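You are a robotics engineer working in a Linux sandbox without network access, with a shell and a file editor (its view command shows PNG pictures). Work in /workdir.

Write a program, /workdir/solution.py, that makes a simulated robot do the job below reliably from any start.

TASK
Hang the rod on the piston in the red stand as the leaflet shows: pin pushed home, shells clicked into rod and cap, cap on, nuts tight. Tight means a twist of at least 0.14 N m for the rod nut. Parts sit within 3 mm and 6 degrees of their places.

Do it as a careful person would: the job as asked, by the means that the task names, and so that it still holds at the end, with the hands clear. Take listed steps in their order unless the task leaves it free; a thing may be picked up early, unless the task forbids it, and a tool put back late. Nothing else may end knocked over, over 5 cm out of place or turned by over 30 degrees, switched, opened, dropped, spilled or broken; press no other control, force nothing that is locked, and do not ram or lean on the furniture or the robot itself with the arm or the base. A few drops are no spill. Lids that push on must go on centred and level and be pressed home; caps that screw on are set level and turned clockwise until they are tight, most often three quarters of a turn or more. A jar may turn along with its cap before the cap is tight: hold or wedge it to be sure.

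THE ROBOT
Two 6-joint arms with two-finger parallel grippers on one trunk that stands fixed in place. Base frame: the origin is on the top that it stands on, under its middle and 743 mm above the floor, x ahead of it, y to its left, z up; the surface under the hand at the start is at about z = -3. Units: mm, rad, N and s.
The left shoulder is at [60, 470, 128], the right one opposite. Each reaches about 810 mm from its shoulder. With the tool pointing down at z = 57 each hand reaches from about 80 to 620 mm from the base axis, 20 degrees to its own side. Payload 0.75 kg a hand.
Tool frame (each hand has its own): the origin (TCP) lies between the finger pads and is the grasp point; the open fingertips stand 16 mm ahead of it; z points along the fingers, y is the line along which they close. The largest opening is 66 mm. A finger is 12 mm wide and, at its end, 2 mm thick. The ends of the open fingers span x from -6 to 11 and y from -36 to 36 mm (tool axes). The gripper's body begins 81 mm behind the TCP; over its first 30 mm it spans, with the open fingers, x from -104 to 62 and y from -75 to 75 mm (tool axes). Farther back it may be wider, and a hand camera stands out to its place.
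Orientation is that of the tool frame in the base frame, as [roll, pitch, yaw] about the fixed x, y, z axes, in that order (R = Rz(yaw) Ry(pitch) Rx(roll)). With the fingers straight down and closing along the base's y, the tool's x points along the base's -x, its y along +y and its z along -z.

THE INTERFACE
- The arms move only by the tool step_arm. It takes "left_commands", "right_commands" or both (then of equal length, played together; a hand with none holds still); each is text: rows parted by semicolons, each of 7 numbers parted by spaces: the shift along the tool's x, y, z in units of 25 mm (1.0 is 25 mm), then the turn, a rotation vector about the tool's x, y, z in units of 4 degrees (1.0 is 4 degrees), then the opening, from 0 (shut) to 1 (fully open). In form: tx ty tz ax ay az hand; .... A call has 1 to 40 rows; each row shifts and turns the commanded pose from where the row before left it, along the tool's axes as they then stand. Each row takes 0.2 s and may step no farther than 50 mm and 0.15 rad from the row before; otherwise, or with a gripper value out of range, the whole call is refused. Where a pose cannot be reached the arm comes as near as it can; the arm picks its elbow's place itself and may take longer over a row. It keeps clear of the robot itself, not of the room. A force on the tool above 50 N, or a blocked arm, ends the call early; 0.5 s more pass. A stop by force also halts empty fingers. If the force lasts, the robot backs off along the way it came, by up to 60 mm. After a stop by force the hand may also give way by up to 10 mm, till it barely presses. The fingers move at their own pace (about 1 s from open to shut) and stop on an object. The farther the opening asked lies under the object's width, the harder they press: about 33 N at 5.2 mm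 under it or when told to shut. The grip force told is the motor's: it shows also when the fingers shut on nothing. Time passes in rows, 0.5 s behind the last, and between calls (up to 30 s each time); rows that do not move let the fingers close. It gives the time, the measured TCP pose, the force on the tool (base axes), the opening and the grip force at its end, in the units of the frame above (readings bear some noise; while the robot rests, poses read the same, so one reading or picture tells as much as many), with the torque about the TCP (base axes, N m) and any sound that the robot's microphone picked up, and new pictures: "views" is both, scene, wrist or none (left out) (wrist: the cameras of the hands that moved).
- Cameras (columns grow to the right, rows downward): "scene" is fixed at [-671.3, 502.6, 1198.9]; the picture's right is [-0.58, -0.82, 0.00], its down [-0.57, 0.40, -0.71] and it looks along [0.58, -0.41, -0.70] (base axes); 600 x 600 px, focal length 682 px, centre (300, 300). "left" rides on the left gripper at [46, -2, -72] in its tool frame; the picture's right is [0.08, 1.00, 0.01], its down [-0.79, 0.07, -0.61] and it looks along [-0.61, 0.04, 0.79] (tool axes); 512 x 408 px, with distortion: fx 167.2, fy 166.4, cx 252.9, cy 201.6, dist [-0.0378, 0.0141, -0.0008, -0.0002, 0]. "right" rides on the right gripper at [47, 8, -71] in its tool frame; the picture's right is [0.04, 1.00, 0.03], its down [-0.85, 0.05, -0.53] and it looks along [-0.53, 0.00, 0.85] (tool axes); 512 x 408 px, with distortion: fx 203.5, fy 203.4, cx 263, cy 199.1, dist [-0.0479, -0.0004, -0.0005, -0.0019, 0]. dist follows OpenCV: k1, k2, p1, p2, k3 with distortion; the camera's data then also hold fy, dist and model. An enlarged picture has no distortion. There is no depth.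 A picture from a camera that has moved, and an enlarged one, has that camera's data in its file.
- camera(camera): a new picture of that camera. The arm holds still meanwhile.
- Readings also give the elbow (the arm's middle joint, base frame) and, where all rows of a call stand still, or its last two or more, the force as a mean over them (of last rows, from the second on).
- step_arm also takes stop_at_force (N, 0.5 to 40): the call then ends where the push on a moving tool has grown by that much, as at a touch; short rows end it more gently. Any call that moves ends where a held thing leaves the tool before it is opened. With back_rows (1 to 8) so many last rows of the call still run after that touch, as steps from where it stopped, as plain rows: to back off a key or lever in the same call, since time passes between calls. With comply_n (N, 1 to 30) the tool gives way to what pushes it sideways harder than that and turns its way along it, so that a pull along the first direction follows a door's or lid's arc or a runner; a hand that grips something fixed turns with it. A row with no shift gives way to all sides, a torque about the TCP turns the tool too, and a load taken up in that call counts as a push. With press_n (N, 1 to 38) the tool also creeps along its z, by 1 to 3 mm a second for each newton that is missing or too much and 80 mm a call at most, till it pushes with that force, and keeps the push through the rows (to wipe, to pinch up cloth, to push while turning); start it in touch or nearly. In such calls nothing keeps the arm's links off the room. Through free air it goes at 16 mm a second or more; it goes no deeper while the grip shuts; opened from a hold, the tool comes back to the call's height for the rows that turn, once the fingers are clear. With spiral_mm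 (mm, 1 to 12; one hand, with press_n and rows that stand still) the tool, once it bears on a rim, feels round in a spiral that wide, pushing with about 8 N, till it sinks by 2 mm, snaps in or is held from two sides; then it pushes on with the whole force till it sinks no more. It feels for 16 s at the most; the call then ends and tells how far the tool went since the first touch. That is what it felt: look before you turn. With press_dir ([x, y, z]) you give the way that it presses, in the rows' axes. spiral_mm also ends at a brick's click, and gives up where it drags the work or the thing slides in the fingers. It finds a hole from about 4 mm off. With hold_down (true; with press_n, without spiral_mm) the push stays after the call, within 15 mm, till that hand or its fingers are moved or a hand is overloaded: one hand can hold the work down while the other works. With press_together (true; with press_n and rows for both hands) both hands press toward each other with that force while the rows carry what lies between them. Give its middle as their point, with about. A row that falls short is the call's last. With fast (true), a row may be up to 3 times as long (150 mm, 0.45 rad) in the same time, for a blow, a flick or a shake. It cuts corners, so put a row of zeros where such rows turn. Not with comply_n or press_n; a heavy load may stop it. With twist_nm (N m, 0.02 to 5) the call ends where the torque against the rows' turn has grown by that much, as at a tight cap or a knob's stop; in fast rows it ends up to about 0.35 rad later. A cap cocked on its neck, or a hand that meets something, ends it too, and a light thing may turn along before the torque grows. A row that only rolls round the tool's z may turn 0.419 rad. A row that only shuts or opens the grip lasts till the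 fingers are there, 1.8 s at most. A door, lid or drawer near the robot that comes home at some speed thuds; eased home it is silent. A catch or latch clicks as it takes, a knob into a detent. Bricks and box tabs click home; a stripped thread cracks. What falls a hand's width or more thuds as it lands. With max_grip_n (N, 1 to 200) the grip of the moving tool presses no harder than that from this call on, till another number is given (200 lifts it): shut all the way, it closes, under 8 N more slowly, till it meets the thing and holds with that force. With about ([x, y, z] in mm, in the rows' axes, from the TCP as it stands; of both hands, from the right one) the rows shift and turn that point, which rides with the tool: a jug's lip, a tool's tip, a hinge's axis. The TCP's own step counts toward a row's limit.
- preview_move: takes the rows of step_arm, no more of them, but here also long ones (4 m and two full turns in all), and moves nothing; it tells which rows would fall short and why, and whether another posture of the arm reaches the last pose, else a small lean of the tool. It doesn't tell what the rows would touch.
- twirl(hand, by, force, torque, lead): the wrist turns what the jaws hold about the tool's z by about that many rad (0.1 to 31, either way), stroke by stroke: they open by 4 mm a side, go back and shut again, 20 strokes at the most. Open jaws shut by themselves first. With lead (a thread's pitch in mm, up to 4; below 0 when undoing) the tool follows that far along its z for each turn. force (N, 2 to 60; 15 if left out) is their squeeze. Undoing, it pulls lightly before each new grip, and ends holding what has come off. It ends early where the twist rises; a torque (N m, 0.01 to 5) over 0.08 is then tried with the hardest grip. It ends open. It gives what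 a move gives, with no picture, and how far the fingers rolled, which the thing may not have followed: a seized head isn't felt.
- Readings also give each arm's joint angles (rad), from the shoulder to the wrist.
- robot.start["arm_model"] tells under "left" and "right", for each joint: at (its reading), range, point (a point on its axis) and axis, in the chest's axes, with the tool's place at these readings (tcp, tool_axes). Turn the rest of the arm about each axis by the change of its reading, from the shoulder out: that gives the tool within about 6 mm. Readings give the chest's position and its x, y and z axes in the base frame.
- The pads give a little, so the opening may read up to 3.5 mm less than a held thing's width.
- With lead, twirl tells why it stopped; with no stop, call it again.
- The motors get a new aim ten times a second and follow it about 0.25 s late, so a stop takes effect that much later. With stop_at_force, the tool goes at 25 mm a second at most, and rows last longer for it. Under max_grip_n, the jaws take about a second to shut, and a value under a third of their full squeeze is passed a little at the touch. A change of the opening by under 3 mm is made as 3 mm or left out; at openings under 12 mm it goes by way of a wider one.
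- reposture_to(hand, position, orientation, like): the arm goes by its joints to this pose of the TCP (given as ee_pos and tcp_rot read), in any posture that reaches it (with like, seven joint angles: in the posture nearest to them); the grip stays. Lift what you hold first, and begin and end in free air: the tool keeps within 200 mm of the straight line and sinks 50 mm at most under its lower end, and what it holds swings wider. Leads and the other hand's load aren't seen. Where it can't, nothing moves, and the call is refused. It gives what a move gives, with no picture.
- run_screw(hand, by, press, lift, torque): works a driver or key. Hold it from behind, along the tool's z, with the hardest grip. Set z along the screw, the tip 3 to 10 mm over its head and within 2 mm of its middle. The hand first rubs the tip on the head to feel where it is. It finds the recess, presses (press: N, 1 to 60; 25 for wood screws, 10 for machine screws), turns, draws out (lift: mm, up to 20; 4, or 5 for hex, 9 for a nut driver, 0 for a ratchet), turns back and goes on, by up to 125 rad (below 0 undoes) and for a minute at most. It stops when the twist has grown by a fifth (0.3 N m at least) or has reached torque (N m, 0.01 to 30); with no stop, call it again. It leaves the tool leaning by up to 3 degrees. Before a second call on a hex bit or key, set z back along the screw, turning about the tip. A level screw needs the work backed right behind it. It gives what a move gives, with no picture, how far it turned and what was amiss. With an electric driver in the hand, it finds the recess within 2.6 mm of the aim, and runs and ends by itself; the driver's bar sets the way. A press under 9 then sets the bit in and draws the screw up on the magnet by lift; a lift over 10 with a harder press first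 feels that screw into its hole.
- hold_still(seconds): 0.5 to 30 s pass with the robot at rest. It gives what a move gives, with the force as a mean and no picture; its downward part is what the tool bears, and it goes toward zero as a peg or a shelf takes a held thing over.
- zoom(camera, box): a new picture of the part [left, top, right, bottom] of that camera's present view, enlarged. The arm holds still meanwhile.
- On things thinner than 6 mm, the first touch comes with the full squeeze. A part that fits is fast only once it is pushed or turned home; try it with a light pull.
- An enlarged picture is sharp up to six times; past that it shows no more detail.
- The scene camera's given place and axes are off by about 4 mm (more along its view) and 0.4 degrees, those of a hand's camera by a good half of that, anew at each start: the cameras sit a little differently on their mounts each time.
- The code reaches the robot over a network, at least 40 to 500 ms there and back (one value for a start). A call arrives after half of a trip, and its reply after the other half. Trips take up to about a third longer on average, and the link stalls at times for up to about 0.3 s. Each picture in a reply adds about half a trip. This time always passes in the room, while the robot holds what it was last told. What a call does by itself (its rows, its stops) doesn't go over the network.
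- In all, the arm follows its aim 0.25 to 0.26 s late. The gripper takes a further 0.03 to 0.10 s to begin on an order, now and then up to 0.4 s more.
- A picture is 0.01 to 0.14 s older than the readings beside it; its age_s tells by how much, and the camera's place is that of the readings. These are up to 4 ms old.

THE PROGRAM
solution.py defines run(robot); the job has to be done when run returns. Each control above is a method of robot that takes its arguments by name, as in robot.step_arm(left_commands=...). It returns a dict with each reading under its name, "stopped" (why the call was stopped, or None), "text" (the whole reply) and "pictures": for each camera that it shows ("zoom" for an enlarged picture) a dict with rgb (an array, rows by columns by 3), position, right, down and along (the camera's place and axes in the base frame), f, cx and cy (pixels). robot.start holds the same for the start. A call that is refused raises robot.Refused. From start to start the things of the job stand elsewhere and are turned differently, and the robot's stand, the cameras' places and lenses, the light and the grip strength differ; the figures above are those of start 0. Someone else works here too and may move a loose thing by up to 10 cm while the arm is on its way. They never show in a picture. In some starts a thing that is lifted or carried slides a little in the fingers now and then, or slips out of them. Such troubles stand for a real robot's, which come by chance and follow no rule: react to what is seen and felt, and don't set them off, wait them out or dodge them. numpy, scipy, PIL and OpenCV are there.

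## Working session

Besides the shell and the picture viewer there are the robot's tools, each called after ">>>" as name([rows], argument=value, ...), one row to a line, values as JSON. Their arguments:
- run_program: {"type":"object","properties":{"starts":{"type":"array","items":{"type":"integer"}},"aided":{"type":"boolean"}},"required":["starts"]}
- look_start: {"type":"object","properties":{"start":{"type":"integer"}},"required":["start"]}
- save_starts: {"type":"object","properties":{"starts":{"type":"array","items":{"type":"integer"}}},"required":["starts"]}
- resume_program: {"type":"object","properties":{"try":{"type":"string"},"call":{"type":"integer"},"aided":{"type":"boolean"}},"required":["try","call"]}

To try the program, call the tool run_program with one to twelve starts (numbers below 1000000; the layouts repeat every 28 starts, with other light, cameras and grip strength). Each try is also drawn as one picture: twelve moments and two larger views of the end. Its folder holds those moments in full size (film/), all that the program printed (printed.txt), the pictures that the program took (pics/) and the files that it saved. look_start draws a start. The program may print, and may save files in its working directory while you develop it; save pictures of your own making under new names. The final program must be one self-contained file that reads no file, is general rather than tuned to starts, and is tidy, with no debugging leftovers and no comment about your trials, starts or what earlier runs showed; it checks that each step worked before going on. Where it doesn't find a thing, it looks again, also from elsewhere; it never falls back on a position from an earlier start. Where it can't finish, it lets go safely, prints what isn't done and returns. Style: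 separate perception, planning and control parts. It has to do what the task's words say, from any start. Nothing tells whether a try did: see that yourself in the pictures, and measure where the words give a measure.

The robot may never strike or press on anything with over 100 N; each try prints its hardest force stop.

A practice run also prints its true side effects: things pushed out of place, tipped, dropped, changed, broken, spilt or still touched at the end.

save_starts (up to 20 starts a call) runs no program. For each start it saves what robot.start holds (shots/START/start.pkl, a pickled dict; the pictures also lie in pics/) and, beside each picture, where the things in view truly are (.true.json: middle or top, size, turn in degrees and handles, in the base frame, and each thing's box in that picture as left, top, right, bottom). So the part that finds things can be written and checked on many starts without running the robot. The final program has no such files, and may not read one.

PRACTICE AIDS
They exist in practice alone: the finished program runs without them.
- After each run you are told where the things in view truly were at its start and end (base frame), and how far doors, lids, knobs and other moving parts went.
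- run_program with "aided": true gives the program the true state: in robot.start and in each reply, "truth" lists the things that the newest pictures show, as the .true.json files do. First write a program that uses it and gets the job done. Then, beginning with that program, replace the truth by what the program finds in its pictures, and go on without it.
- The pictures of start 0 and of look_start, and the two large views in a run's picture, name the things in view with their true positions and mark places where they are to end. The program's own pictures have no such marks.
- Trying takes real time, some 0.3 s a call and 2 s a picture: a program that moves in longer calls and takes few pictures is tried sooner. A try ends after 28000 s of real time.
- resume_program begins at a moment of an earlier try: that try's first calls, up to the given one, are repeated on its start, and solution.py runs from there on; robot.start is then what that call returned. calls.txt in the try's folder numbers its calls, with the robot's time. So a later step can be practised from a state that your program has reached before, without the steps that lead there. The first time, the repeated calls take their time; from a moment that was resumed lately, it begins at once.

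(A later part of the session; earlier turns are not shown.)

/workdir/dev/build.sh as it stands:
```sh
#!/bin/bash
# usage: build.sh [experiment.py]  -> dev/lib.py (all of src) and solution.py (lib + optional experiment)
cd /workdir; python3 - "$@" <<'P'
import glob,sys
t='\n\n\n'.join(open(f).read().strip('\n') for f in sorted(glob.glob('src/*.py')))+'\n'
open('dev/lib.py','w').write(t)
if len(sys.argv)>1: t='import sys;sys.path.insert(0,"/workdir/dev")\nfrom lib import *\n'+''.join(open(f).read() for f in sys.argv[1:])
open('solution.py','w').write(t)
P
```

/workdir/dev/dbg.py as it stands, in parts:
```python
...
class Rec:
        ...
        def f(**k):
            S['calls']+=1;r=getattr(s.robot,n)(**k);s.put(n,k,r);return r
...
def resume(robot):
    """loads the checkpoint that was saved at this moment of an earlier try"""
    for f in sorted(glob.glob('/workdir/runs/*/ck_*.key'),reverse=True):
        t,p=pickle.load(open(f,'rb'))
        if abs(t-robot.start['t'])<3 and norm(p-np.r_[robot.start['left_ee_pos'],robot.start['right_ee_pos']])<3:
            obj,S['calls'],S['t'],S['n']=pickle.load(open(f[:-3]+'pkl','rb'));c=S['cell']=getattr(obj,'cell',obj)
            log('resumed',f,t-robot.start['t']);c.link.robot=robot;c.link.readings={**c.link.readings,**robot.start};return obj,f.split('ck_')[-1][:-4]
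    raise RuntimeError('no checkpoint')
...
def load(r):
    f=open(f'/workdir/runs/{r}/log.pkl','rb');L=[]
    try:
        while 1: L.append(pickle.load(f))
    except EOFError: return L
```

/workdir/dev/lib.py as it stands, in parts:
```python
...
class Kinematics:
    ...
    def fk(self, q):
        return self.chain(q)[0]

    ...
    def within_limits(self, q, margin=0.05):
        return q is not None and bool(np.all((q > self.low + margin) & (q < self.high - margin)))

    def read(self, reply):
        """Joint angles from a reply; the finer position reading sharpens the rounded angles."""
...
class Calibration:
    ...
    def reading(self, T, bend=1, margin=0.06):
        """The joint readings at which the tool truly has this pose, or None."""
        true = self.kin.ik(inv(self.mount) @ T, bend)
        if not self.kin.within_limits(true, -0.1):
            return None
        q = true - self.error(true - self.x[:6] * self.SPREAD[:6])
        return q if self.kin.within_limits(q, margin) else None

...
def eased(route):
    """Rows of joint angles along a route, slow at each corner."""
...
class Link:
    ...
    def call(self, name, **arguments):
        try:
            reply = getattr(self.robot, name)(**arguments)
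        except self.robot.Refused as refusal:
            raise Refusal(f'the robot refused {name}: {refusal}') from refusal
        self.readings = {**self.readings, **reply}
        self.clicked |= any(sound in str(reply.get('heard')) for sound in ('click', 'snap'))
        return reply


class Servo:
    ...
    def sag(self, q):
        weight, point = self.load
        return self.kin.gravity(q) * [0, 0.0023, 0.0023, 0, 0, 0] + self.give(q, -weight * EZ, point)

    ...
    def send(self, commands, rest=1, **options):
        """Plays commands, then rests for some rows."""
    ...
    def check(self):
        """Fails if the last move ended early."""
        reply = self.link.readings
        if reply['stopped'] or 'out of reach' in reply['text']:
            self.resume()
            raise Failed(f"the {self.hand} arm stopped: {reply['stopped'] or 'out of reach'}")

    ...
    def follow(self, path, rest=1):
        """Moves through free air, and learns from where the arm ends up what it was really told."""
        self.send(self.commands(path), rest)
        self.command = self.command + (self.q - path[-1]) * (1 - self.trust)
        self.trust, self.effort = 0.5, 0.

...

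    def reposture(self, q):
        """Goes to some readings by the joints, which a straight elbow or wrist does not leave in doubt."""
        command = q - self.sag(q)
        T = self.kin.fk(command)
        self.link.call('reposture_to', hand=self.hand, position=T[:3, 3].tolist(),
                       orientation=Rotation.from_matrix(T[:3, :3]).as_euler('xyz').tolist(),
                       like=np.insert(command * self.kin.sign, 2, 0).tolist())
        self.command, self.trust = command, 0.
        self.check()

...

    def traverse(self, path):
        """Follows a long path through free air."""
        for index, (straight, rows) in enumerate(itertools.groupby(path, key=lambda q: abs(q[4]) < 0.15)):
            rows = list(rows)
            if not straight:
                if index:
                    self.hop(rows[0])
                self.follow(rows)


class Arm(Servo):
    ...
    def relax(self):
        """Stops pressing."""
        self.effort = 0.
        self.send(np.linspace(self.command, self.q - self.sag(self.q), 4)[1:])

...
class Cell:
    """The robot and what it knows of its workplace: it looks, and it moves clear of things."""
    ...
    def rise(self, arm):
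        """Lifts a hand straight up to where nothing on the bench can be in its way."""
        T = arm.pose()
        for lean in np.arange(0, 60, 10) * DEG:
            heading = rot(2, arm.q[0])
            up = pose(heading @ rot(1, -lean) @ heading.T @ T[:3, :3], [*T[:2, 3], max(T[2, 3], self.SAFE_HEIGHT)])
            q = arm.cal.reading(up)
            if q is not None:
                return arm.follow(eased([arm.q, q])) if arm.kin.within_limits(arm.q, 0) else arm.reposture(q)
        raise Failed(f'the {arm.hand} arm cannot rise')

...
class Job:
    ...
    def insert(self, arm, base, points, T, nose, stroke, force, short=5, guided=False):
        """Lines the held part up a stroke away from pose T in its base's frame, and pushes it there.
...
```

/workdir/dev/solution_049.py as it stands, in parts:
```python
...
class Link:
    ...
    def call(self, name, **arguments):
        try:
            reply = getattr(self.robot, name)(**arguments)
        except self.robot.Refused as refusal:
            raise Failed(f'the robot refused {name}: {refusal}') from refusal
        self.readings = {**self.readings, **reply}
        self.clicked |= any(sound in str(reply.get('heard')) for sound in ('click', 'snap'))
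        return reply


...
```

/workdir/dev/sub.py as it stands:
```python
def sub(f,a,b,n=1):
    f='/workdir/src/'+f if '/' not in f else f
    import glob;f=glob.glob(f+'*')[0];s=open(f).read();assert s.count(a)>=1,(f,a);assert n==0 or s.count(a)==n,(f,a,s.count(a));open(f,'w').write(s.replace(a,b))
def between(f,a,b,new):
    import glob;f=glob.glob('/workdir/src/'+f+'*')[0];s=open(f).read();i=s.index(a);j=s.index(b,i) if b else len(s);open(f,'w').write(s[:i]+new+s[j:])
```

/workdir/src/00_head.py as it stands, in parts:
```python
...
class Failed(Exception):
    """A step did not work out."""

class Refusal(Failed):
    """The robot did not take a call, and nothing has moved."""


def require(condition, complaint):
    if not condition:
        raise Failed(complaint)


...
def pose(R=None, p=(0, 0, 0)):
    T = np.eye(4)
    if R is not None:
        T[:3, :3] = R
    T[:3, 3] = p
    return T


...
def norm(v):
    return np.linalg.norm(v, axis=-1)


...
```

```bash
cd /workdir; for n in 208 3 80; do head -4 runs/052_start$n/calls.txt; grep -E "DONE|END|GAVE|CRASH|<" runs/052_start$n/out.txt | cut -c1-200 | head -5; done; cd dev; cat > /tmp/t.py <<'EOF'
from dbg import *
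for r in ('052_start208','052_start3','052_start80'):
    for n,i,k,x in load(r)[:3]: print(r,n,x.get('left_joint angles'),x.get('left_ee_pos'),x.get('stopped'))
EOF
PYTHONPATH=.:$PYTHONPATH python3 /tmp/t.py
```

```text
1 1.6 s reposture_to
2 10.3 s step_arm
3 11.7 s step_arm
4 13.1 s step_arm
[2 10s c1] ERROR Failed('the left arm stopped: stopped in row 38 (left hand): the arm was blocked; the commanded pose is now the measured one') check:1748 < send:1741 < follow:1756 < calibrate:2109 < 
[71 190s c91] DONE parts found
[75 210s c92] END
1 1.7 s reposture_to
2 8.3 s step_arm
3 10.9 s step_arm
4 15.9 s step_arm
[67 195s c91] DONE parts found
[71 218s c92] END
1 1.7 s reposture_to
2 8.9 s step_arm
3 10.6 s step_arm
4 14.9 s step_arm
[66 201s c98] DONE parts found
[68 220s c98] END
052_start208 start [1.119, 0.859, 0.0, 0.195, 0.002, 2.105, 1.11] [288.1, -1.2, 227.8] None
052_start208 reposture_to [1.121, 0.764, 0.0, 0.035, 0.003, 1.979, 1.11] [293.1, -13.6, 325.7] None
052_start208 step_arm [-0.284, 0.469, 0.0, 0.031, 0.005, 2.215, 0.169] [458.9, 586.0, 450.0] stopped in row 38 (left hand): the arm was blocked; the commanded pose is now the measured one
052_start3 start [0.981, 0.845, 0.0, 0.229, 0.0, 2.082, 0.974] [351.5, 33.5, 226.1] None
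052_start3 reposture_to [0.984, 0.335, 0.0, 0.86, 0.002, 1.468, 0.972] [350.8, 32.1, 324.6] None
052_start3 step_arm [-0.501, -0.347, 0.0, 1.449, 0.0, 1.855, -0.002] [286.5, 594.3, 369.7] None
052_start80 start [1.122, 0.836, 0.0, 0.26, 0.0, 2.07, 1.114] [287.5, -2.6, 222.4] None
052_start80 reposture_to [1.121, 0.342, 0.0, 0.829, 0.0, 1.482, 1.112] [289.5, -4.4, 330.7] None
052_start80 step_arm [-0.503, -0.347, 0.0, 1.449, 0.005, 1.855, -0.003] [286.9, 593.6, 369.8] None
```

View /workdir/view/leaflets.png

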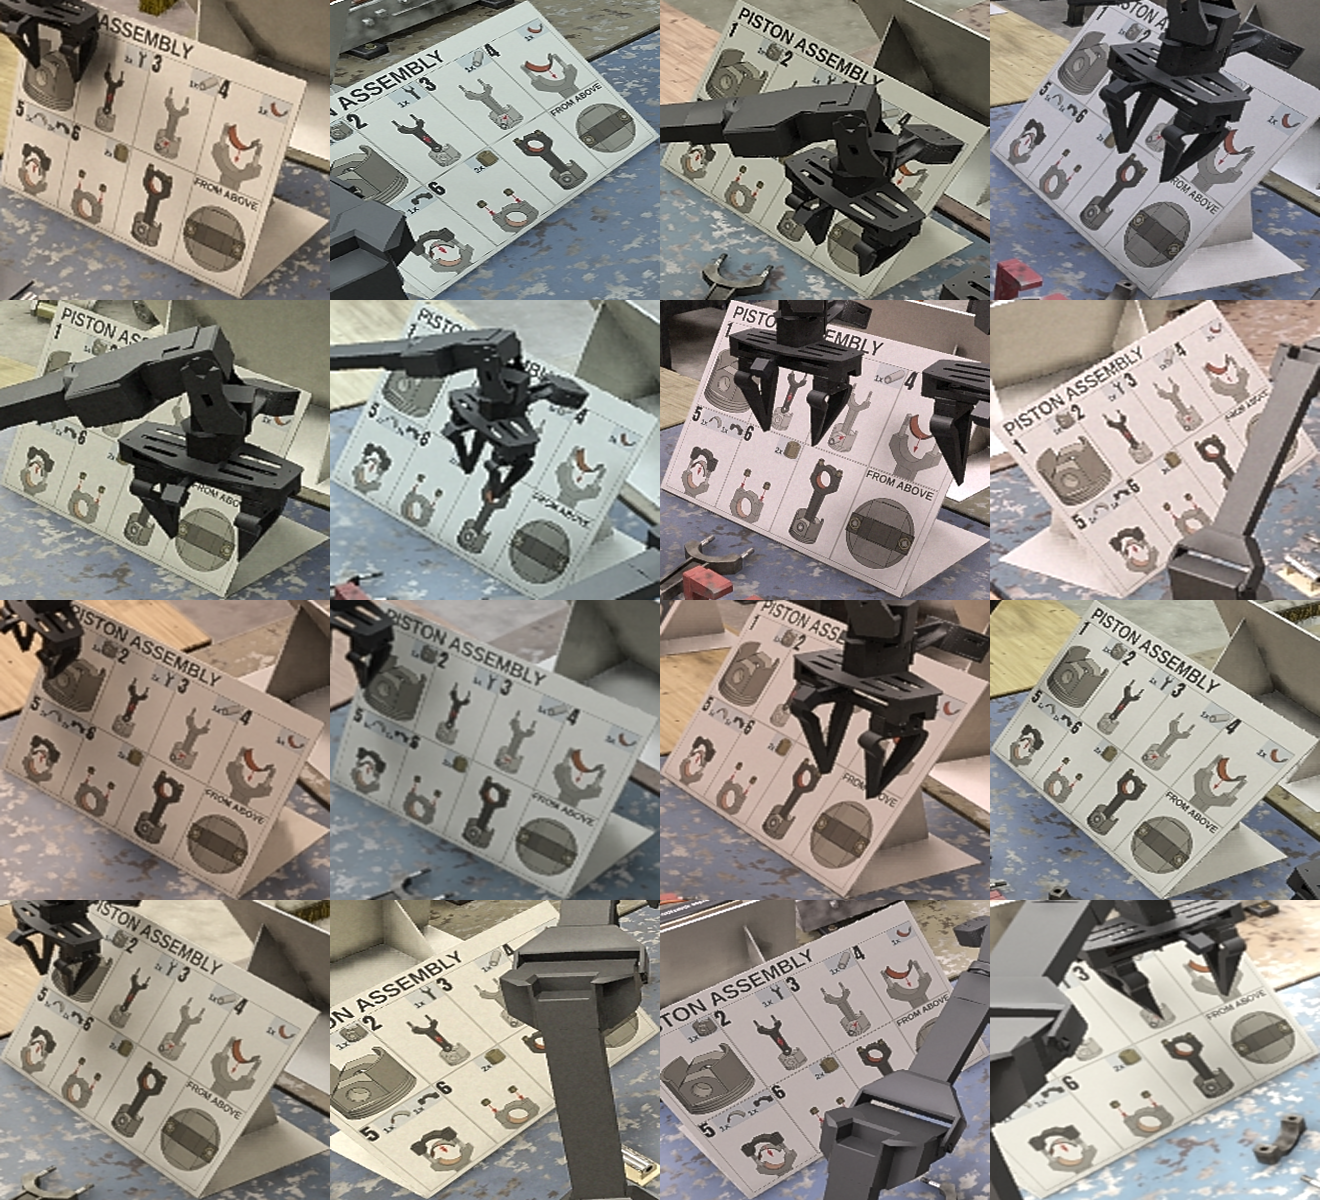

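```bash
cd /workdir/dev; cat > /tmp/t.py <<'EOF'
from dbg import *
for r in ('052_start208',):
    for n,i,k,x in load(r)[:11]: print(i,n,len(k.get('left_commands','').split(';')),x.get('t'),x.get('left_joint angles'),x.get('left_ee_pos'),x.get('left_tcp_rot'),x.get('left_wrist_force'),x.get('stopped'),{a:np.round(b,2).tolist() for a,b in k.items() if a in('position','orientation','like')})
    print(load(r)[1][3]['text'][:900])
EOF
PYTHONPATH=.:$PYTHONPATH python3 /tmp/t.py
```

```text
0 start 1 0.0 [1.119, 0.859, 0.0, 0.195, 0.002, 2.105, 1.11] [288.1, -1.2, 227.8] [3.128, -0.007, 3.133] [0.8, -0.7, -0.3] None {}
1 reposture_to 1 1.6 [1.121, 0.764, 0.0, 0.035, 0.003, 1.979, 1.11] [293.1, -13.6, 325.7] [-2.812, 0.157, -3.128] [-0.5, -2.1, -2.3] None {'position': [286.72, 1.7, 347.88], 'orientation': [-2.65, 0.23, -3.09], 'like': [1.12, 0.3, 0.0, 0.86, 0.0, 1.45, 1.11]}
2 step_arm 38 10.3 [-0.284, 0.469, 0.0, 0.031, 0.005, 2.215, 0.169] [458.9, 586.0, 450.0] [-3.063, 0.42, -2.674] [-0.4, 0.5, -1.2] stopped in row 38 (left hand): the arm was blocked; the commanded pose is now the measured one {}
3 step_arm 4 11.7 [-0.284, 0.469, 0.0, 0.031, 0.005, 2.215, 0.169] [458.9, 586.0, 450.0] [-3.063, 0.42, -2.674] [-1.3, -0.6, -1.7] None {}
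4 step_arm 4 13.1 [-0.284, 0.469, 0.0, 0.031, 0.005, 2.215, 0.169] [458.9, 586.0, 450.0] [-3.063, 0.42, -2.674] [-0.1, 0.1, -0.8] None {}
5 step_arm 1 14.5 [-0.284, 0.469, 0.0, 0.031, 0.005, 2.215, 0.169] [458.9, 586.0, 450.0] [-3.063, 0.42, -2.674] [0.2, 0.1, -1.6] None {}
6 reposture_to 1 16.2 [-0.284, 0.454, 0.0, 0.033, 0.009, 2.152, 0.169] [465.3, 587.2, 462.0] [-3.044, 0.496, -2.669] [3.2, 1.1, 7.7] None {'position': [454.87, 584.81, 458.07], 'orientation': [-3.02, 0.61, -2.65], 'like': [-0.28, 0.02, 0.0, 0.85, 0.0, 1.65, 0.17]}
7 step_arm 24 21.7 [-0.503, -0.344, 0.0, 1.442, 0.0, 1.854, 0.0] [287.6, 595.2, 371.2] [-3.141, 0.192, -2.639] [4.2, 1.2, 5.1] None {}
8 step_arm 1 23.7 [-0.503, -0.344, 0.0, 1.442, 0.0, 1.854, 0.0] [287.6, 595.3, 371.2] [-3.141, 0.192, -2.639] [3.9, 1.9, 5.4] None {}
9 step_arm 1 27.5 [-0.503, -0.344, 0.0, 1.442, 0.0, 1.854, 0.0] [287.6, 595.3, 371.2] [-3.141, 0.192, -2.639] [3.2, 1.6, 5.0] None {}
10 zoom 1 None None None None None None {}
t: 1.6
left_ee_pos: [293.1, -13.6, 325.7]
left_tcp_rot: [-2.812, 0.157, -3.128]
left_wrist_force: [-0.5, -2.1, -2.3]
left_wrist_torque: [0.12, 0.03, -0.02]
left_width: 65.9
left_finger_force: 0.1
left_joint angles: [1.121, 0.764, 0.0, 0.035, 0.003, 1.979, 1.11]
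left_elbow: [169.1, 243.9, 303.0]
right_ee_pos: [413.5, -409.5, 262.0]
right_tcp_rot: [-3.137, -0.021, -3.138]
right_wrist_force: [-0.6, -0.1, -0.5]
right_wrist_torque: [-0.03, -0.07, -0.06]
right_width: 65.9
right_finger_force: 0.1
right_joint angles: [0.171, 0.017, 0.0, 1.436, -0.002, 1.709, 0.166]
right_elbow: [124.0, -459.0, 426.9]
chest position: [0.1, 0.0, 128.2]
chest axes: [[1.0, 0.0, 0.0], [0.0, 1.0, 0.0], [0.0, 0.0, 1.0]]
```

```bash
cd /workdir; cat > dev/e15.py <<'EOF'
from dbg import *
def run(robot):
    c=Cell(robot);out=open('out.txt','w')
    def go(a,*qs):
        try: a.follow(eased([a.q,*qs]));return ''
        except Failed as e: return str(e)[20:60]
    def trick(a,over=0.03):
        q=a.q.copy();q[4]=a.kin.high[4]+over
        return go(a,q,q+[0,-0.3,0.5,0,0,0])
    a=c.arms[0];print('first',trick(a),a.q.round(2),a.pose()[:3,3].round(),file=out,flush=True)
    for a in c.arms:
        try: c.rise(a)
        except Failed as e: print(e,file=out)
    for a in c.arms:
        for trial in range(10):
            s=np.array([0,0.5,a.kin.crank,0,2.1,0]);m=go(a,s);before=a.q[2]
            m+=trick(a) if trial%2 else go(a,a.q+[0,-0.3,0.5,0,-0.3,0])
            R=[a.q[2]]
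            while a.q[2]<0.35 and len(R)<5: m+=trick(a);R.append(a.q[2])
            print(a.hand,'trick' if trial%2 else 'plain','%.2f'%before,np.round(R,2),m,file=out,flush=True)
EOF
dev/build.sh dev/e15.py
```

```text
(no output)
```

>>> run_program(starts=[208], aided=true)

```text
start 208: the program ran to its end; ended at 122 s after 46 calls; force stops 0; side effects: none; picture: runs/053_start208/film.png
truly, at the start (base frame, mm): studded rod middle [108.0, 177.0, 7.0], turned 161.0 degrees; wrist pin middle [179.0, 332.0, 19.0], turned -92.0 degrees; rod cap middle [336.0, -87.0, 12.0], turned 36.0 degrees; bearing shell middle [188.0, -305.0, 8.0], turned -2.0 degrees; bearing shell middle [202.0, -424.0, 8.0], turned -110.0 degrees; rod nut middle [77.0, -7.0, 2.0], turned -94.0 degrees; bare piston middle [176.0, 11.0, 37.0], turned 178.0 degrees; leaflet middle [377.0, 218.0, 121.0], turned -81.0 degrees
truly, at the end (base frame, mm): studded rod middle [108.0, 177.0, 7.0], turned 161.0 degrees; wrist pin middle [179.0, 332.0, 19.0], turned -92.0 degrees; rod cap middle [336.0, -87.0, 12.0], turned 36.0 degrees; bearing shell middle [188.0, -305.0, 8.0], turned -2.0 degrees; bearing shell middle [202.0, -424.0, 8.0], turned -110.0 degrees; rod nut middle [77.0, -7.0, 2.0], turned -94.0 degrees; leaflet middle [377.0, 218.0, 121.0], turned -81.0 degrees
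```

```bash
cd /workdir; cat $(ls -d runs/*_start208 | tail -1)/out.txt | cut -c1-160
```

```text
first : out of reach [-1.12  0.61  0.62  0.    2.19 -1.11] [255.  67. 248.]
left plain 0.22 [0.71] 
left trick 0.24 [0.65] : out of reach
left plain 0.34 [0.84] 
left trick 0.27 [0.69] : out of reach
left plain 0.21 [0.03 0.03 0.03 0.58] : stopped in row 12 (left hand): the arm
left trick 0.22 [0.37] : out of reach
left plain 0.27 [0.76] 
left trick 0.32 [0.79] : out of reach
left plain 0.36 [0.84] 
left trick 0.29 [0.58] : out of reach
right plain 0.28 [0.81] 
right trick 0.34 [0.61] d: out of reach
right plain 0.28 [0.79] 
right trick 0.30 [0.51] d: out of reach
right plain 0.33 [0.82] 
right trick 0.26 [0.59] d: out of reach
right plain 0.33 [0.84] 
right trick 0.36 [0.63] d: out of reach
right plain 0.36 [0.84] 
right trick 0.31 [0.52] d: out of reach
```

```bash
cd /workdir/dev; cat > /tmp/p.py <<'EOF'
from sub import *
between('30','    def reposture(self, q):','    def traverse(self, path):','''    def bend_elbow(self):
        """Bends a straight elbow. With the wrist at its stop, the tool's poses let it bend only the right way."""
        q = self.q
        q[2], q[4] = max(q[2], self.kin.crank), self.kin.high[4]
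        self.follow(eased([self.q, q, q + [0, -0.3, 0.5, 0, 0, 0]]))
        require(self.q[2] > self.kin.low[2], f'the {self.hand} elbow does not bend')

    def hop(self, q):
        """Passes a straight wrist, where the tool's pose leaves the joints in doubt: by the joints, or else in one row."""
        command = q - self.sag(q)
        T = self.kin.fk(command)
        try:
            self.link.call('reposture_to', hand=self.hand, position=T[:3, 3].tolist(),
                           orientation=Rotation.from_matrix(T[:3, :3]).as_euler('xyz').tolist(),
                           like=np.insert(command * self.kin.sign, 2, 0).tolist())
        except Failed:
            *others, _, roll = (self.command + command) / 2
            self.send([*(np.r_[others, np.sign(q[4]) * bend, roll] for bend in (-0.04, 0.095)), command])
        self.command, self.trust = command, 0.
        self.check()
        if norm(self.q - q) > 0.5:
            self.resume()
            raise Failed(f'the {self.hand} wrist has turned over')

''')
sub('30',"raise Refusal(f'the robot refused","raise Failed(f'the robot refused")
sub('00','''class Refusal(Failed):
    """The robot did not take a call, and nothing has moved."""


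''','')
sub('32','''            q = arm.cal.reading(up)
            if q is not None:
                return arm.follow(eased([arm.q, q])) if arm.kin.within_limits(arm.q, 0) else arm.reposture(q)
''','''            q = arm.cal.reading(up)
            if q is not None:
                return arm.follow(eased([arm.q, q]))
''')
sub('32','''can be in its way."""
        T = arm.pose()
''','''can be in its way."""
        if arm.q[2] < arm.kin.low[2]:
            arm.bend_elbow()
        T = arm.pose()
''')
EOF
PYTHONPATH=.:$PYTHONPATH python3 /tmp/p.py; cd ..; cat > dev/e15.py <<'EOF'
from dbg import *
def run(robot):
    c=Cell(robot);out=open('out.txt','w')
    def go(f,*x):
        try: f(*x);return ''
        except Failed as e: return str(e)[10:60]
    a=c.arms[0];print('first',go(a.bend_elbow),a.q.round(2),a.pose()[:3,3].round(),file=out,flush=True)
    for a in c.arms: print(go(c.rise,a),a.q.round(2),a.pose()[:3,3].round(),file=out)
    for a in c.arms:
        for trial in range(12):
            s=np.array([0,0.5,a.kin.crank,0,2.1,0]);m=go(a.follow,eased([a.q,s]))
            for i in range(5):
                if a.q[2]>0.215:
                    a.command=s;m+=go(a.send,[s+[0.01*(k%2),0,0,0,0,0] for k in range(5)])
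            before=a.q[2]
            m+=go(a.bend_elbow) if trial%3 else go(a.follow,eased([a.q,a.q+[0,-0.3,0.5,0,-0.3,0]]))
            R=[a.q[2]]
            while a.q[2]<0.35 and len(R)<6: a.relax();m+=go(a.bend_elbow);R.append(a.q[2])
            print(a.hand,'trick' if trial%3 else 'plain','%.2f'%before,np.round(R,2),m,file=out,flush=True)
EOF
dev/build.sh dev/e15.py
```

```text
(no output)
```

>>> run_program(starts=[208], aided=true)

```text
start 208: the program ran to its end; ended at 360 s after 166 calls; force stops 0; side effects: none; picture: runs/054_start208/film.png
truly, at the start (base frame, mm): studded rod middle [108.0, 177.0, 7.0], turned 161.0 degrees; wrist pin middle [179.0, 332.0, 19.0], turned -92.0 degrees; rod cap middle [336.0, -87.0, 12.0], turned 36.0 degrees; bearing shell middle [188.0, -305.0, 8.0], turned -2.0 degrees; bearing shell middle [202.0, -424.0, 8.0], turned -110.0 degrees; rod nut middle [77.0, -7.0, 2.0], turned -94.0 degrees; bare piston middle [176.0, 11.0, 37.0], turned 178.0 degrees; leaflet middle [377.0, 218.0, 121.0], turned -81.0 degrees
truly, at the end (base frame, mm): studded rod middle [108.0, 177.0, 7.0], turned 161.0 degrees; wrist pin middle [179.0, 332.0, 19.0], turned -92.0 degrees; rod cap middle [336.0, -87.0, 12.0], turned 36.0 degrees; bearing shell middle [188.0, -305.0, 8.0], turned -2.0 degrees; bearing shell middle [202.0, -424.0, 8.0], turned -110.0 degrees; rod nut middle [77.0, -7.0, 2.0], turned -94.0 degrees; leaflet middle [377.0, 218.0, 121.0], turned -81.0 degrees
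```

```bash
cd /workdir; cat $(ls -d runs/*_start208 | tail -1)/out.txt | cut -c1-160
```

```text
first  [-1.12  0.55  0.71  0.    2.19 -1.11] [249.  80. 252.]
 [-1.12  0.38  0.65 -0.    2.07 -1.11] [248.  81. 341.]
 [ 0.17  0.09  1.1  -0.    1.98  0.17] [ 414. -409.  334.]
left plain 0.24 [0.74] rm stopped: out of reach
left trick 0.26 [0.76] 
left trick 0.24 [0.74] 
left plain 0.20 [0.03 0.03 0.7 ] rm stopped: stopped in row 14 (left hand): the arm
left trick 0.21 [0.7] 
left trick 0.31 [0.8] 
left plain 0.30 [0.8] 
left trick 0.32 [0.84] 
left trick 0.30 [0.8] 
left plain 0.28 [0.78] 
left trick 0.28 [0.78] 
left trick 0.29 [0.79] 
right plain 0.32 [0.82] 
right trick 0.32 [0.83] 
right trick 0.26 [0.77] 
right plain 0.26 [0.77] 
right trick 0.30 [0.8] 
right trick 0.24 [0.74] 
right plain 0.24 [0.75] 
right trick 0.21 [0.71] 
right trick 0.22 [0.71] 
right plain 0.31 [0.81] 
right trick 0.21 [0.73] 
right trick 0.24 [0.73] 
```

```bash
cd /workdir; dev/build.sh; python3 dev/lint.py | grep -v "unused local\| top" | head; python3 -c "import ast;ast.parse(open('solution.py').read())"; grep -c "" solution.py; grep -n "import" solution.py; awk 'length>125' solution.py | wc -l
```

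```text
once []
attrs {'Refused', 'neighbors', 'jac', '_replace', 'bases', 'simplices', 'equations'}
long []
2970
9:import contextlib
10:import copy
11:import itertools
12:from collections import namedtuple
14:import cv2
15:import numpy as np
16:from scipy.optimize import least_squares
17:from scipy.spatial import ConvexHull
18:from scipy.spatial.distance import cdist
19:from scipy.spatial.transform import Rotation
0
```

>>> run_program(starts=[224,226,227,228,232,236,241,242,243,245,246,248])

```text
start 224: the program ran to its end; ended at 1646 s after 971 calls; force stops 0; side effects: none; picture: runs/055_start224/film.png
truly, at the start (base frame, mm): studded rod middle [190.0, 132.0, 7.0], turned 131.0 degrees; wrist pin middle [155.0, 298.0, 18.0], turned -90.0 degrees; rod cap middle [-4.0, -275.0, 12.0], turned -58.0 degrees; bearing shell middle [296.0, -198.0, 8.0], turned -27.0 degrees; bearing shell middle [288.0, -338.0, 8.0], turned 75.0 degrees; rod nut middle [154.0, -131.0, 3.0], turned 136.0 degrees; rod nut middle [46.0, -130.0, 3.0], turned 110.0 degrees; leaflet middle [465.0, 301.0, 127.0], turned -75.0 degrees; bare piston middle [162.0, -22.0, 35.0], turned 180.0 degrees; lead chart middle [766.0, 273.0, 126.0], turned 90.0 degrees
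truly, at the end (base frame, mm): studded rod middle [162.0, -23.0, 107.0], turned 0.0 degrees; wrist pin middle [161.0, -23.0, 37.0], turned 90.0 degrees; rod cap middle [162.0, -23.0, 173.0], turned 0.0 degrees; bearing shell middle [162.0, -23.0, 169.0], turned 0.0 degrees; bearing shell middle [162.0, -23.0, 147.0], turned -180.0 degrees; rod nut middle [162.0, -52.0, 187.0], turned 56.0 degrees; rod nut middle [162.0, 7.0, 187.0], turned 177.0 degrees; leaflet middle [465.0, 301.0, 127.0], turned -75.0 degrees

start 226: the program ran to its end; ended at 2782 s after 1480 calls; force stops 0; side effects: none; picture: runs/055_start226/film.png
truly, at the start (base frame, mm): studded rod middle [232.0, 227.0, 9.0], turned 171.0 degrees; wrist pin middle [160.0, 341.0, 20.0], turned -89.0 degrees; rod cap middle [13.0, -347.0, 14.0], turned -55.0 degrees; bearing shell middle [341.0, -205.0, 10.0], turned -123.0 degrees; bearing shell middle [275.0, -347.0, 10.0], turned -71.0 degrees; rod nut middle [284.0, -129.0, 5.0], turned -60.0 degrees; rod nut middle [183.0, -190.0, 5.0], turned -60.0 degrees; leaflet middle [460.0, 301.0, 124.0], turned -81.0 degrees
truly, at the end (base frame, mm): studded rod middle [176.0, 22.0, 105.0], turned 2.0 degrees; wrist pin middle [175.0, 21.0, 38.0], turned 92.0 degrees; rod cap middle [176.0, 22.0, 168.0], turned 2.0 degrees; bearing shell middle [176.0, 22.0, 165.0], turned 2.0 degrees; bearing shell middle [176.0, 22.0, 143.0], turned -178.0 degrees; rod nut middle [177.0, -6.0, 182.0], turned -143.0 degrees; rod nut middle [175.0, 51.0, 181.0], turned -140.0 degrees; leaflet middle [460.0, 301.0, 124.0], turned -81.0 degrees
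Trouble: the shell is not where it should be.
Trouble: the shell catches on the rod.
Trouble: no hand can bring the nut to its place.
Trouble: no hand can bring the nut to its place.

start 227: the program ran to its end; ended at 1826 s after 1055 calls; force stops 0; side effects: none; picture: runs/055_start227/film.png
truly, at the start (base frame, mm): studded rod middle [194.0, 216.0, 3.0], turned 156.0 degrees; wrist pin middle [200.0, 351.0, 14.0], turned -96.0 degrees; rod cap middle [306.0, 60.0, 8.0], turned -49.0 degrees; bearing shell middle [130.0, -106.0, 3.0], turned -64.0 degrees; bearing shell middle [64.0, -335.0, 3.0], turned -61.0 degrees; rod nut middle [249.0, -233.0, -2.0], turned 5.0 degrees; rod nut middle [199.0, -255.0, -2.0], turned -21.0 degrees; bare piston middle [178.0, 32.0, 31.0], turned 174.0 degrees; leaflet middle [513.0, 347.0, 117.0], turned -90.0 degrees
truly, at the end (base frame, mm): studded rod middle [178.0, 32.0, 107.0], turned -5.0 degrees; wrist pin middle [177.0, 32.0, 34.0], turned -95.0 degrees; rod cap middle [178.0, 32.0, 177.0], turned 175.0 degrees; bearing shell middle [178.0, 32.0, 173.0], turned -5.0 degrees; bearing shell middle [178.0, 32.0, 149.0], turned 175.0 degrees; rod nut middle [181.0, 63.0, 191.0], turned 92.0 degrees; rod nut middle [175.0, 1.0, 191.0], turned -151.0 degrees; leaflet middle [513.0, 347.0, 117.0], turned -90.0 degrees
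Trouble: the left arm stopped: stopped in row 8 (left hand): the held thing left the tool; the commanded pose is now the measured one.

start 228: the program ran to its end; ended at 1859 s after 1067 calls; force stops 0; side effects: none; picture: runs/055_start228/film.png
truly, at the start (base frame, mm): studded rod middle [174.0, 174.0, 10.0], turned 167.0 degrees; wrist pin middle [183.0, 308.0, 21.0], turned -92.0 degrees; rod cap middle [302.0, 42.0, 15.0], turned -147.0 degrees; bearing shell middle [179.0, -243.0, 11.0], turned 28.0 degrees; bearing shell middle [172.0, -330.0, 11.0], turned -123.0 degrees; rod nut middle [346.0, -216.0, 5.0], turned 68.0 degrees; rod nut middle [244.0, -318.0, 5.0], turned 40.0 degrees; bare piston middle [181.0, -12.0, 38.0], turned 178.0 degrees; leaflet middle [495.0, 219.0, 133.0], turned -91.0 degrees
truly, at the end (base frame, mm): studded rod middle [180.0, -12.0, 112.0], turned -2.0 degrees; wrist pin middle [179.0, -12.0, 41.0], turned 88.0 degrees; rod cap middle [180.0, -13.0, 179.0], turned -2.0 degrees; bearing shell middle [180.0, -13.0, 153.0], turned -2.0 degrees; rod nut middle [178.0, -43.0, 193.0], turned -142.0 degrees; rod nut middle [181.0, 17.0, 194.0], turned 169.0 degrees; leaflet middle [495.0, 219.0, 133.0], turned -91.0 degrees

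start 232: the program ran to its end; ended at 300 s after 136 calls; force stops 0; side effects: wj rod is still touched; picture: runs/055_start232/film.png
truly, at the start (base frame, mm): studded rod middle [190.0, 206.0, 9.0], turned -158.0 degrees; wrist pin middle [183.0, 337.0, 20.0], turned -93.0 degrees; rod cap middle [381.0, -97.0, 14.0], turned 54.0 degrees; bearing shell middle [293.0, -30.0, 9.0], turned 142.0 degrees; bearing shell middle [325.0, -209.0, 9.0], turned -150.0 degrees; rod nut middle [278.0, 62.0, 4.0], turned 160.0 degrees; rod nut middle [350.0, -361.0, 4.0], turned 126.0 degrees; bare piston middle [176.0, 16.0, 37.0], turned 177.0 degrees; leaflet middle [513.0, 197.0, 133.0], turned -85.0 degrees
truly, at the end (base frame, mm): studded rod middle [293.0, -466.0, 297.0], turned 89.0 degrees; wrist pin middle [183.0, 337.0, 20.0], turned -93.0 degrees; rod cap middle [381.0, -97.0, 14.0], turned 54.0 degrees; bearing shell middle [293.0, -30.0, 9.0], turned 142.0 degrees; bearing shell middle [325.0, -209.0, 9.0], turned -150.0 degrees; rod nut middle [278.0, 62.0, 4.0], turned 160.0 degrees; rod nut middle [350.0, -361.0, 4.0], turned 126.0 degrees; leaflet middle [513.0, 197.0, 133.0], turned -85.0 degrees
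Trouble: the right arm stopped: stopped in row 23 (right hand): the held thing left the tool; the commanded pose is now the measured one.
Trouble: the rod has shifted in the fingers.
Trouble: the rod has shifted in the fingers.
Trouble: the rod has shifted in the fingers.
Trouble: the rod has shifted in the fingers.
Trouble: the rod has shifted in the fingers.
Trouble: the rod has shifted in the fingers.
Trouble: the rod has shifted in the fingers.
Trouble: the rod has shifted in the fingers.
Gave up, as a step keeps failing. Not done: rod in the piston, pin started, pin pushed home, shell clicked into the rod, shell clicked into the cap, cap on, first nut on, second nut on, first nut run down, second nut run down, first nut tight, second nut tight, rod set straight, pin checked.

start 236: the program ran to its end; ended at 5311 s after 1965 calls; force stops 0; side effects: none; picture: runs/055_start236/film.png
truly, at the start (base frame, mm): studded rod middle [108.0, 177.0, 7.0], turned 161.0 degrees; wrist pin middle [179.0, 332.0, 19.0], turned -92.0 degrees; rod cap middle [336.0, -87.0, 12.0], turned 36.0 degrees; bearing shell middle [188.0, -305.0, 8.0], turned -2.0 degrees; bearing shell middle [202.0, -424.0, 8.0], turned -110.0 degrees; rod nut middle [47.0, -100.0, 2.0], turned -5.0 degrees; rod nut middle [77.0, -7.0, 2.0], turned -94.0 degrees; leaflet middle [377.0, 218.0, 121.0], turned -81.0 degrees; bare piston middle [176.0, 11.0, 37.0], turned 178.0 degrees
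truly, at the end (base frame, mm): studded rod middle [274.0, -15.0, 38.0], turned -174.0 degrees; wrist pin middle [179.0, 332.0, 19.0], turned -92.0 degrees; rod cap middle [336.0, -87.0, 12.0], turned 37.0 degrees; bearing shell middle [202.0, -424.0, 8.0], turned -110.0 degrees; rod nut middle [47.0, -100.0, 2.0], turned -5.0 degrees; rod nut middle [77.0, -7.0, 2.0], turned -94.0 degrees; leaflet middle [398.0, 224.0, 121.0], turned -75.0 degrees
Trouble: the right arm stopped: stopped in row 24 (right hand): the held thing left the tool; the commanded pose is now the measured one.
Trouble: the rod was not found.
Trouble: the rod was not found.
Trouble: the rod was not found.
Trouble: the rod was not found.
Trouble: the rod was not found.
Trouble: the rod was not found.
Trouble: the rod was not found.
Trouble: the rod was not found.
Gave up, as a step keeps failing. Not done: rod in the piston, pin started, pin pushed home, shell clicked into the rod, shell clicked into the cap, cap on, first nut on, second nut on, first nut run down, second nut run down, first nut tight, second nut tight, rod set straight, pin checked.

start 241: the program ran to its end; ended at 1759 s after 1059 calls; force stops 0; side effects: none; picture: runs/055_start241/film.png
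truly, at the start (base frame, mm): studded rod middle [223.0, 173.0, 6.0], turned -143.0 degrees; wrist pin middle [127.0, 301.0, 17.0], turned -86.0 degrees; rod cap middle [49.0, -142.0, 11.0], turned -39.0 degrees; bearing shell middle [244.0, -94.0, 7.0], turned -10.0 degrees; bearing shell middle [311.0, -39.0, 7.0], turned 29.0 degrees; rod nut middle [304.0, -100.0, 1.0], turned 80.0 degrees; rod nut middle [334.0, -123.0, 1.0], turned -29.0 degrees; leaflet middle [433.0, 293.0, 128.0], turned -89.0 degrees; bare piston middle [157.0, -18.0, 33.0], turned -176.0 degrees
truly, at the end (base frame, mm): studded rod middle [157.0, -18.0, 106.0], turned 4.0 degrees; wrist pin middle [157.0, -18.0, 36.0], turned -86.0 degrees; rod cap middle [157.0, -17.0, 173.0], turned 4.0 degrees; bearing shell middle [157.0, -17.0, 146.0], turned 3.0 degrees; bearing shell middle [157.0, -17.0, 169.0], turned -177.0 degrees; rod nut middle [159.0, -46.0, 187.0], turned -75.0 degrees; rod nut middle [155.0, 13.0, 187.0], turned -135.0 degrees; leaflet middle [433.0, 293.0, 128.0], turned -89.0 degrees
Trouble: the right arm stopped: stopped in row 5 (right hand): the held thing left the tool; the commanded pose is now the measured one.

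start 242: the program ran to its end; ended at 1821 s after 996 calls; force stops 0; side effects: none; picture: runs/055_start242/film.png
truly, at the start (base frame, mm): studded rod middle [87.0, 186.0, 7.0], turned -169.0 degrees; wrist pin middle [147.0, 339.0, 18.0], turned -87.0 degrees; rod cap middle [20.0, -214.0, 12.0], turned 168.0 degrees; bearing shell middle [323.0, -331.0, 7.0], turned -156.0 degrees; rod nut middle [94.0, 30.0, 2.0], turned -72.0 degrees; rod nut middle [267.0, 3.0, 2.0], turned -137.0 degrees; bare piston middle [172.0, 19.0, 34.0], turned -177.0 degrees; leaflet middle [450.0, 310.0, 132.0], turned -75.0 degrees
truly, at the end (base frame, mm): studded rod middle [172.0, 19.0, 107.0], turned -179.0 degrees; wrist pin middle [171.0, 20.0, 37.0], turned 91.0 degrees; rod cap middle [171.0, 19.0, 174.0], turned 1.0 degrees; bearing shell middle [172.0, 19.0, 147.0], turned -179.0 degrees; bearing shell middle [171.0, 19.0, 170.0], turned 1.0 degrees; rod nut middle [171.0, 49.0, 188.0], turned -157.0 degrees; rod nut middle [172.0, -11.0, 188.0], turned 87.0 degrees; leaflet middle [450.0, 310.0, 132.0], turned -75.0 degrees

start 243: the program ran to its end; ended at 2204 s after 1381 calls; force stops 0; side effects: none; picture: runs/055_start243/film.png
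truly, at the start (base frame, mm): studded rod middle [166.0, 225.0, 2.0], turned 177.0 degrees; wrist pin middle [120.0, 292.0, 13.0], turned -86.0 degrees; rod cap middle [25.0, -118.0, 7.0], turned -85.0 degrees; bearing shell middle [300.0, -291.0, 3.0], turned -3.0 degrees; bearing shell middle [77.0, -298.0, 3.0], turned 46.0 degrees; rod nut middle [249.0, -304.0, -2.0], turned -106.0 degrees; rod nut middle [195.0, -390.0, -2.0], turned 144.0 degrees; leaflet middle [442.0, 297.0, 119.0], turned -75.0 degrees; lead chart middle [731.0, 316.0, 135.0], turned 94.0 degrees; bare piston middle [153.0, -26.0, 30.0], turned -176.0 degrees
truly, at the end (base frame, mm): studded rod middle [152.0, -26.0, 103.0], turned 4.0 degrees; wrist pin middle [153.0, -27.0, 33.0], turned -86.0 degrees; rod cap middle [153.0, -24.0, 170.0], turned -176.0 degrees; bearing shell middle [152.0, -25.0, 143.0], turned -177.0 degrees; bearing shell middle [153.0, -24.0, 166.0], turned -176.0 degrees; rod nut middle [150.0, 6.0, 183.0], turned -39.0 degrees; rod nut middle [154.0, -54.0, 185.0], turned 9.0 degrees; leaflet middle [442.0, 297.0, 119.0], turned -75.0 degrees
Trouble: the right arm stopped: stopped in row 10 (right hand): the held thing left the tool; the commanded pose is now the measured one.
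Trouble: the left arm finds no clear way.

start 245: the program ran to its end; ended at 5392 s after 2803 calls; force stops 1, the hardest at 50 N; side effects: none; picture: runs/055_start245/film.png
truly, at the start (base frame, mm): studded rod middle [29.0, 153.0, 2.0], turned -160.0 degrees; wrist pin middle [97.0, 254.0, 13.0], turned -85.0 degrees; rod cap middle [234.0, -127.0, 7.0], turned -156.0 degrees; bearing shell middle [92.0, -162.0, 1.0], turned -69.0 degrees; bearing shell middle [190.0, -329.0, 3.0], turned 158.0 degrees; rod nut middle [203.0, -443.0, -2.0], turned -146.0 degrees; rod nut middle [405.0, -236.0, -2.0], turned 54.0 degrees; leaflet middle [423.0, 158.0, 120.0], turned -79.0 degrees; bare piston middle [133.0, -64.0, 29.0], turned -175.0 degrees; lead chart middle [708.0, 285.0, 120.0], turned 95.0 degrees
truly, at the end (base frame, mm): studded rod middle [133.0, -64.0, 99.0], turned 5.0 degrees; wrist pin middle [132.0, -64.0, 32.0], turned -85.0 degrees; rod cap middle [133.0, -64.0, 163.0], turned 5.0 degrees; bearing shell middle [133.0, -64.0, 159.0], turned 5.0 degrees; bearing shell middle [133.0, -64.0, 138.0], turned -175.0 degrees; rod nut middle [135.0, -92.0, 177.0], turned -37.0 degrees; rod nut middle [130.0, -35.0, 177.0], turned 83.0 degrees; leaflet middle [423.0, 158.0, 120.0], turned -79.0 degrees
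Trouble: the shell is not where it should be.
Trouble: the cap is not where it should be.
Trouble: the shell is not where it should be.
Trouble: the shell was not found.
Trouble: the shell was not found.
Trouble: the shell was not found.
Trouble: the shell was not found.
Trouble: the shell was not found.

start 246: the program ran to its end; ended at 2067 s after 1086 calls; force stops 0; side effects: none; picture: runs/055_start246/film.png
truly, at the start (base frame, mm): studded rod middle [317.0, 210.0, 3.0], turned -156.0 degrees; wrist pin middle [186.0, 313.0, 14.0], turned -93.0 degrees; rod cap middle [196.0, -194.0, 8.0], turned 157.0 degrees; bearing shell middle [409.0, 25.0, 3.0], turned 158.0 degrees; bearing shell middle [201.0, -306.0, 3.0], turned 167.0 degrees; rod nut middle [77.0, -354.0, -2.0], turned 138.0 degrees; rod nut middle [353.0, 29.0, -2.0], turned -143.0 degrees; bare piston middle [182.0, -7.0, 31.0], turned 177.0 degrees; leaflet middle [549.0, 293.0, 120.0], turned -91.0 degrees
truly, at the end (base frame, mm): studded rod middle [183.0, -7.0, 107.0], turned 178.0 degrees; wrist pin middle [182.0, -7.0, 34.0], turned -92.0 degrees; rod cap middle [183.0, -6.0, 176.0], turned -2.0 degrees; bearing shell middle [183.0, -7.0, 149.0], turned 179.0 degrees; bearing shell middle [183.0, -6.0, 172.0], turned -2.0 degrees; rod nut middle [182.0, -37.0, 191.0], turned 3.0 degrees; rod nut middle [184.0, 24.0, 190.0], turned 135.0 degrees; leaflet middle [549.0, 293.0, 120.0], turned -91.0 degrees

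start 248: the program ran to its end; ended at 1907 s after 1143 calls; force stops 0; side effects: none; picture: runs/055_start248/film.png
truly, at the start (base frame, mm): studded rod middle [232.0, 186.0, 2.0], turned -179.0 degrees; wrist pin middle [197.0, 339.0, 13.0], turned -96.0 degrees; rod cap middle [328.0, -22.0, 7.0], turned 108.0 degrees; bearing shell middle [130.0, 122.0, 3.0], turned -7.0 degrees; bearing shell middle [162.0, -346.0, 3.0], turned -178.0 degrees; rod nut middle [132.0, -235.0, -3.0], turned 9.0 degrees; rod nut middle [323.0, -319.0, -3.0], turned 141.0 degrees; leaflet middle [546.0, 264.0, 114.0], turned -101.0 degrees
truly, at the end (base frame, mm): studded rod middle [175.0, 21.0, 105.0], turned -7.0 degrees; wrist pin middle [175.0, 20.0, 33.0], turned 83.0 degrees; rod cap middle [176.0, 22.0, 173.0], turned -7.0 degrees; bearing shell middle [176.0, 21.0, 146.0], turned 172.0 degrees; bearing shell middle [176.0, 22.0, 169.0], turned 173.0 degrees; rod nut middle [179.0, 52.0, 187.0], turned 109.0 degrees; rod nut middle [172.0, -8.0, 187.0], turned -71.0 degrees; leaflet middle [546.0, 264.0, 114.0], turned -101.0 degrees
Trouble: the shell is not where it should be.
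Trouble: the nut does not go onto its stud.
```

```bash
cd /workdir; cp solution.py dev/solution_055.py; sed -n 88,136p runs/055_start232/calls.txt | tr '\n' ';'; ls runs/055_start232/pics | grep png | tail -12 | tr '\n' ' '
```

```text
88 230.2 s camera;89 230.6 s camera;90 231.0 s zoom;91 231.2 s zoom;92 231.4 s zoom;93 233.5 s step_arm;94 233.6 s zoom;95 233.8 s zoom;96 234.0 s zoom;97 235.9 s step_arm;98 236.7 s step_arm;99 237.8 s step_arm;100 239.2 s step_arm;101 240.7 s step_arm;102 242.1 s step_arm;103 245.2 s step_arm;104 250.8 s step_arm;105 252.2 s step_arm;106 253.7 s step_arm;107 253.9 s camera;108 255.6 s step_arm;109 257.0 s step_arm;110 257.2 s camera;111 258.9 s step_arm;112 260.4 s step_arm;113 260.8 s camera;114 262.5 s step_arm;115 264.0 s step_arm;116 264.2 s camera;117 265.9 s step_arm;118 267.4 s step_arm;119 268.0 s camera;120 269.8 s step_arm;121 271.2 s step_arm;122 272.1 s camera;123 273.9 s step_arm;124 275.3 s step_arm;125 275.9 s camera;126 277.6 s step_arm;127 279.1 s step_arm;128 279.7 s camera;129 281.4 s step_arm;130 282.9 s step_arm;131 284.5 s step_arm;132 286.0 s step_arm;133 290.0 s step_arm;134 297.3 s step_arm;135 298.6 s step_arm;136 299.8 s step_arm;114_zoom.png 116_zoom.png 117_zoom.png 118_zoom.png 130_right.png 133_right.png 137_right.png 140_right.png 143_right.png 146_right.png 150_right.png 153_right.png 
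```

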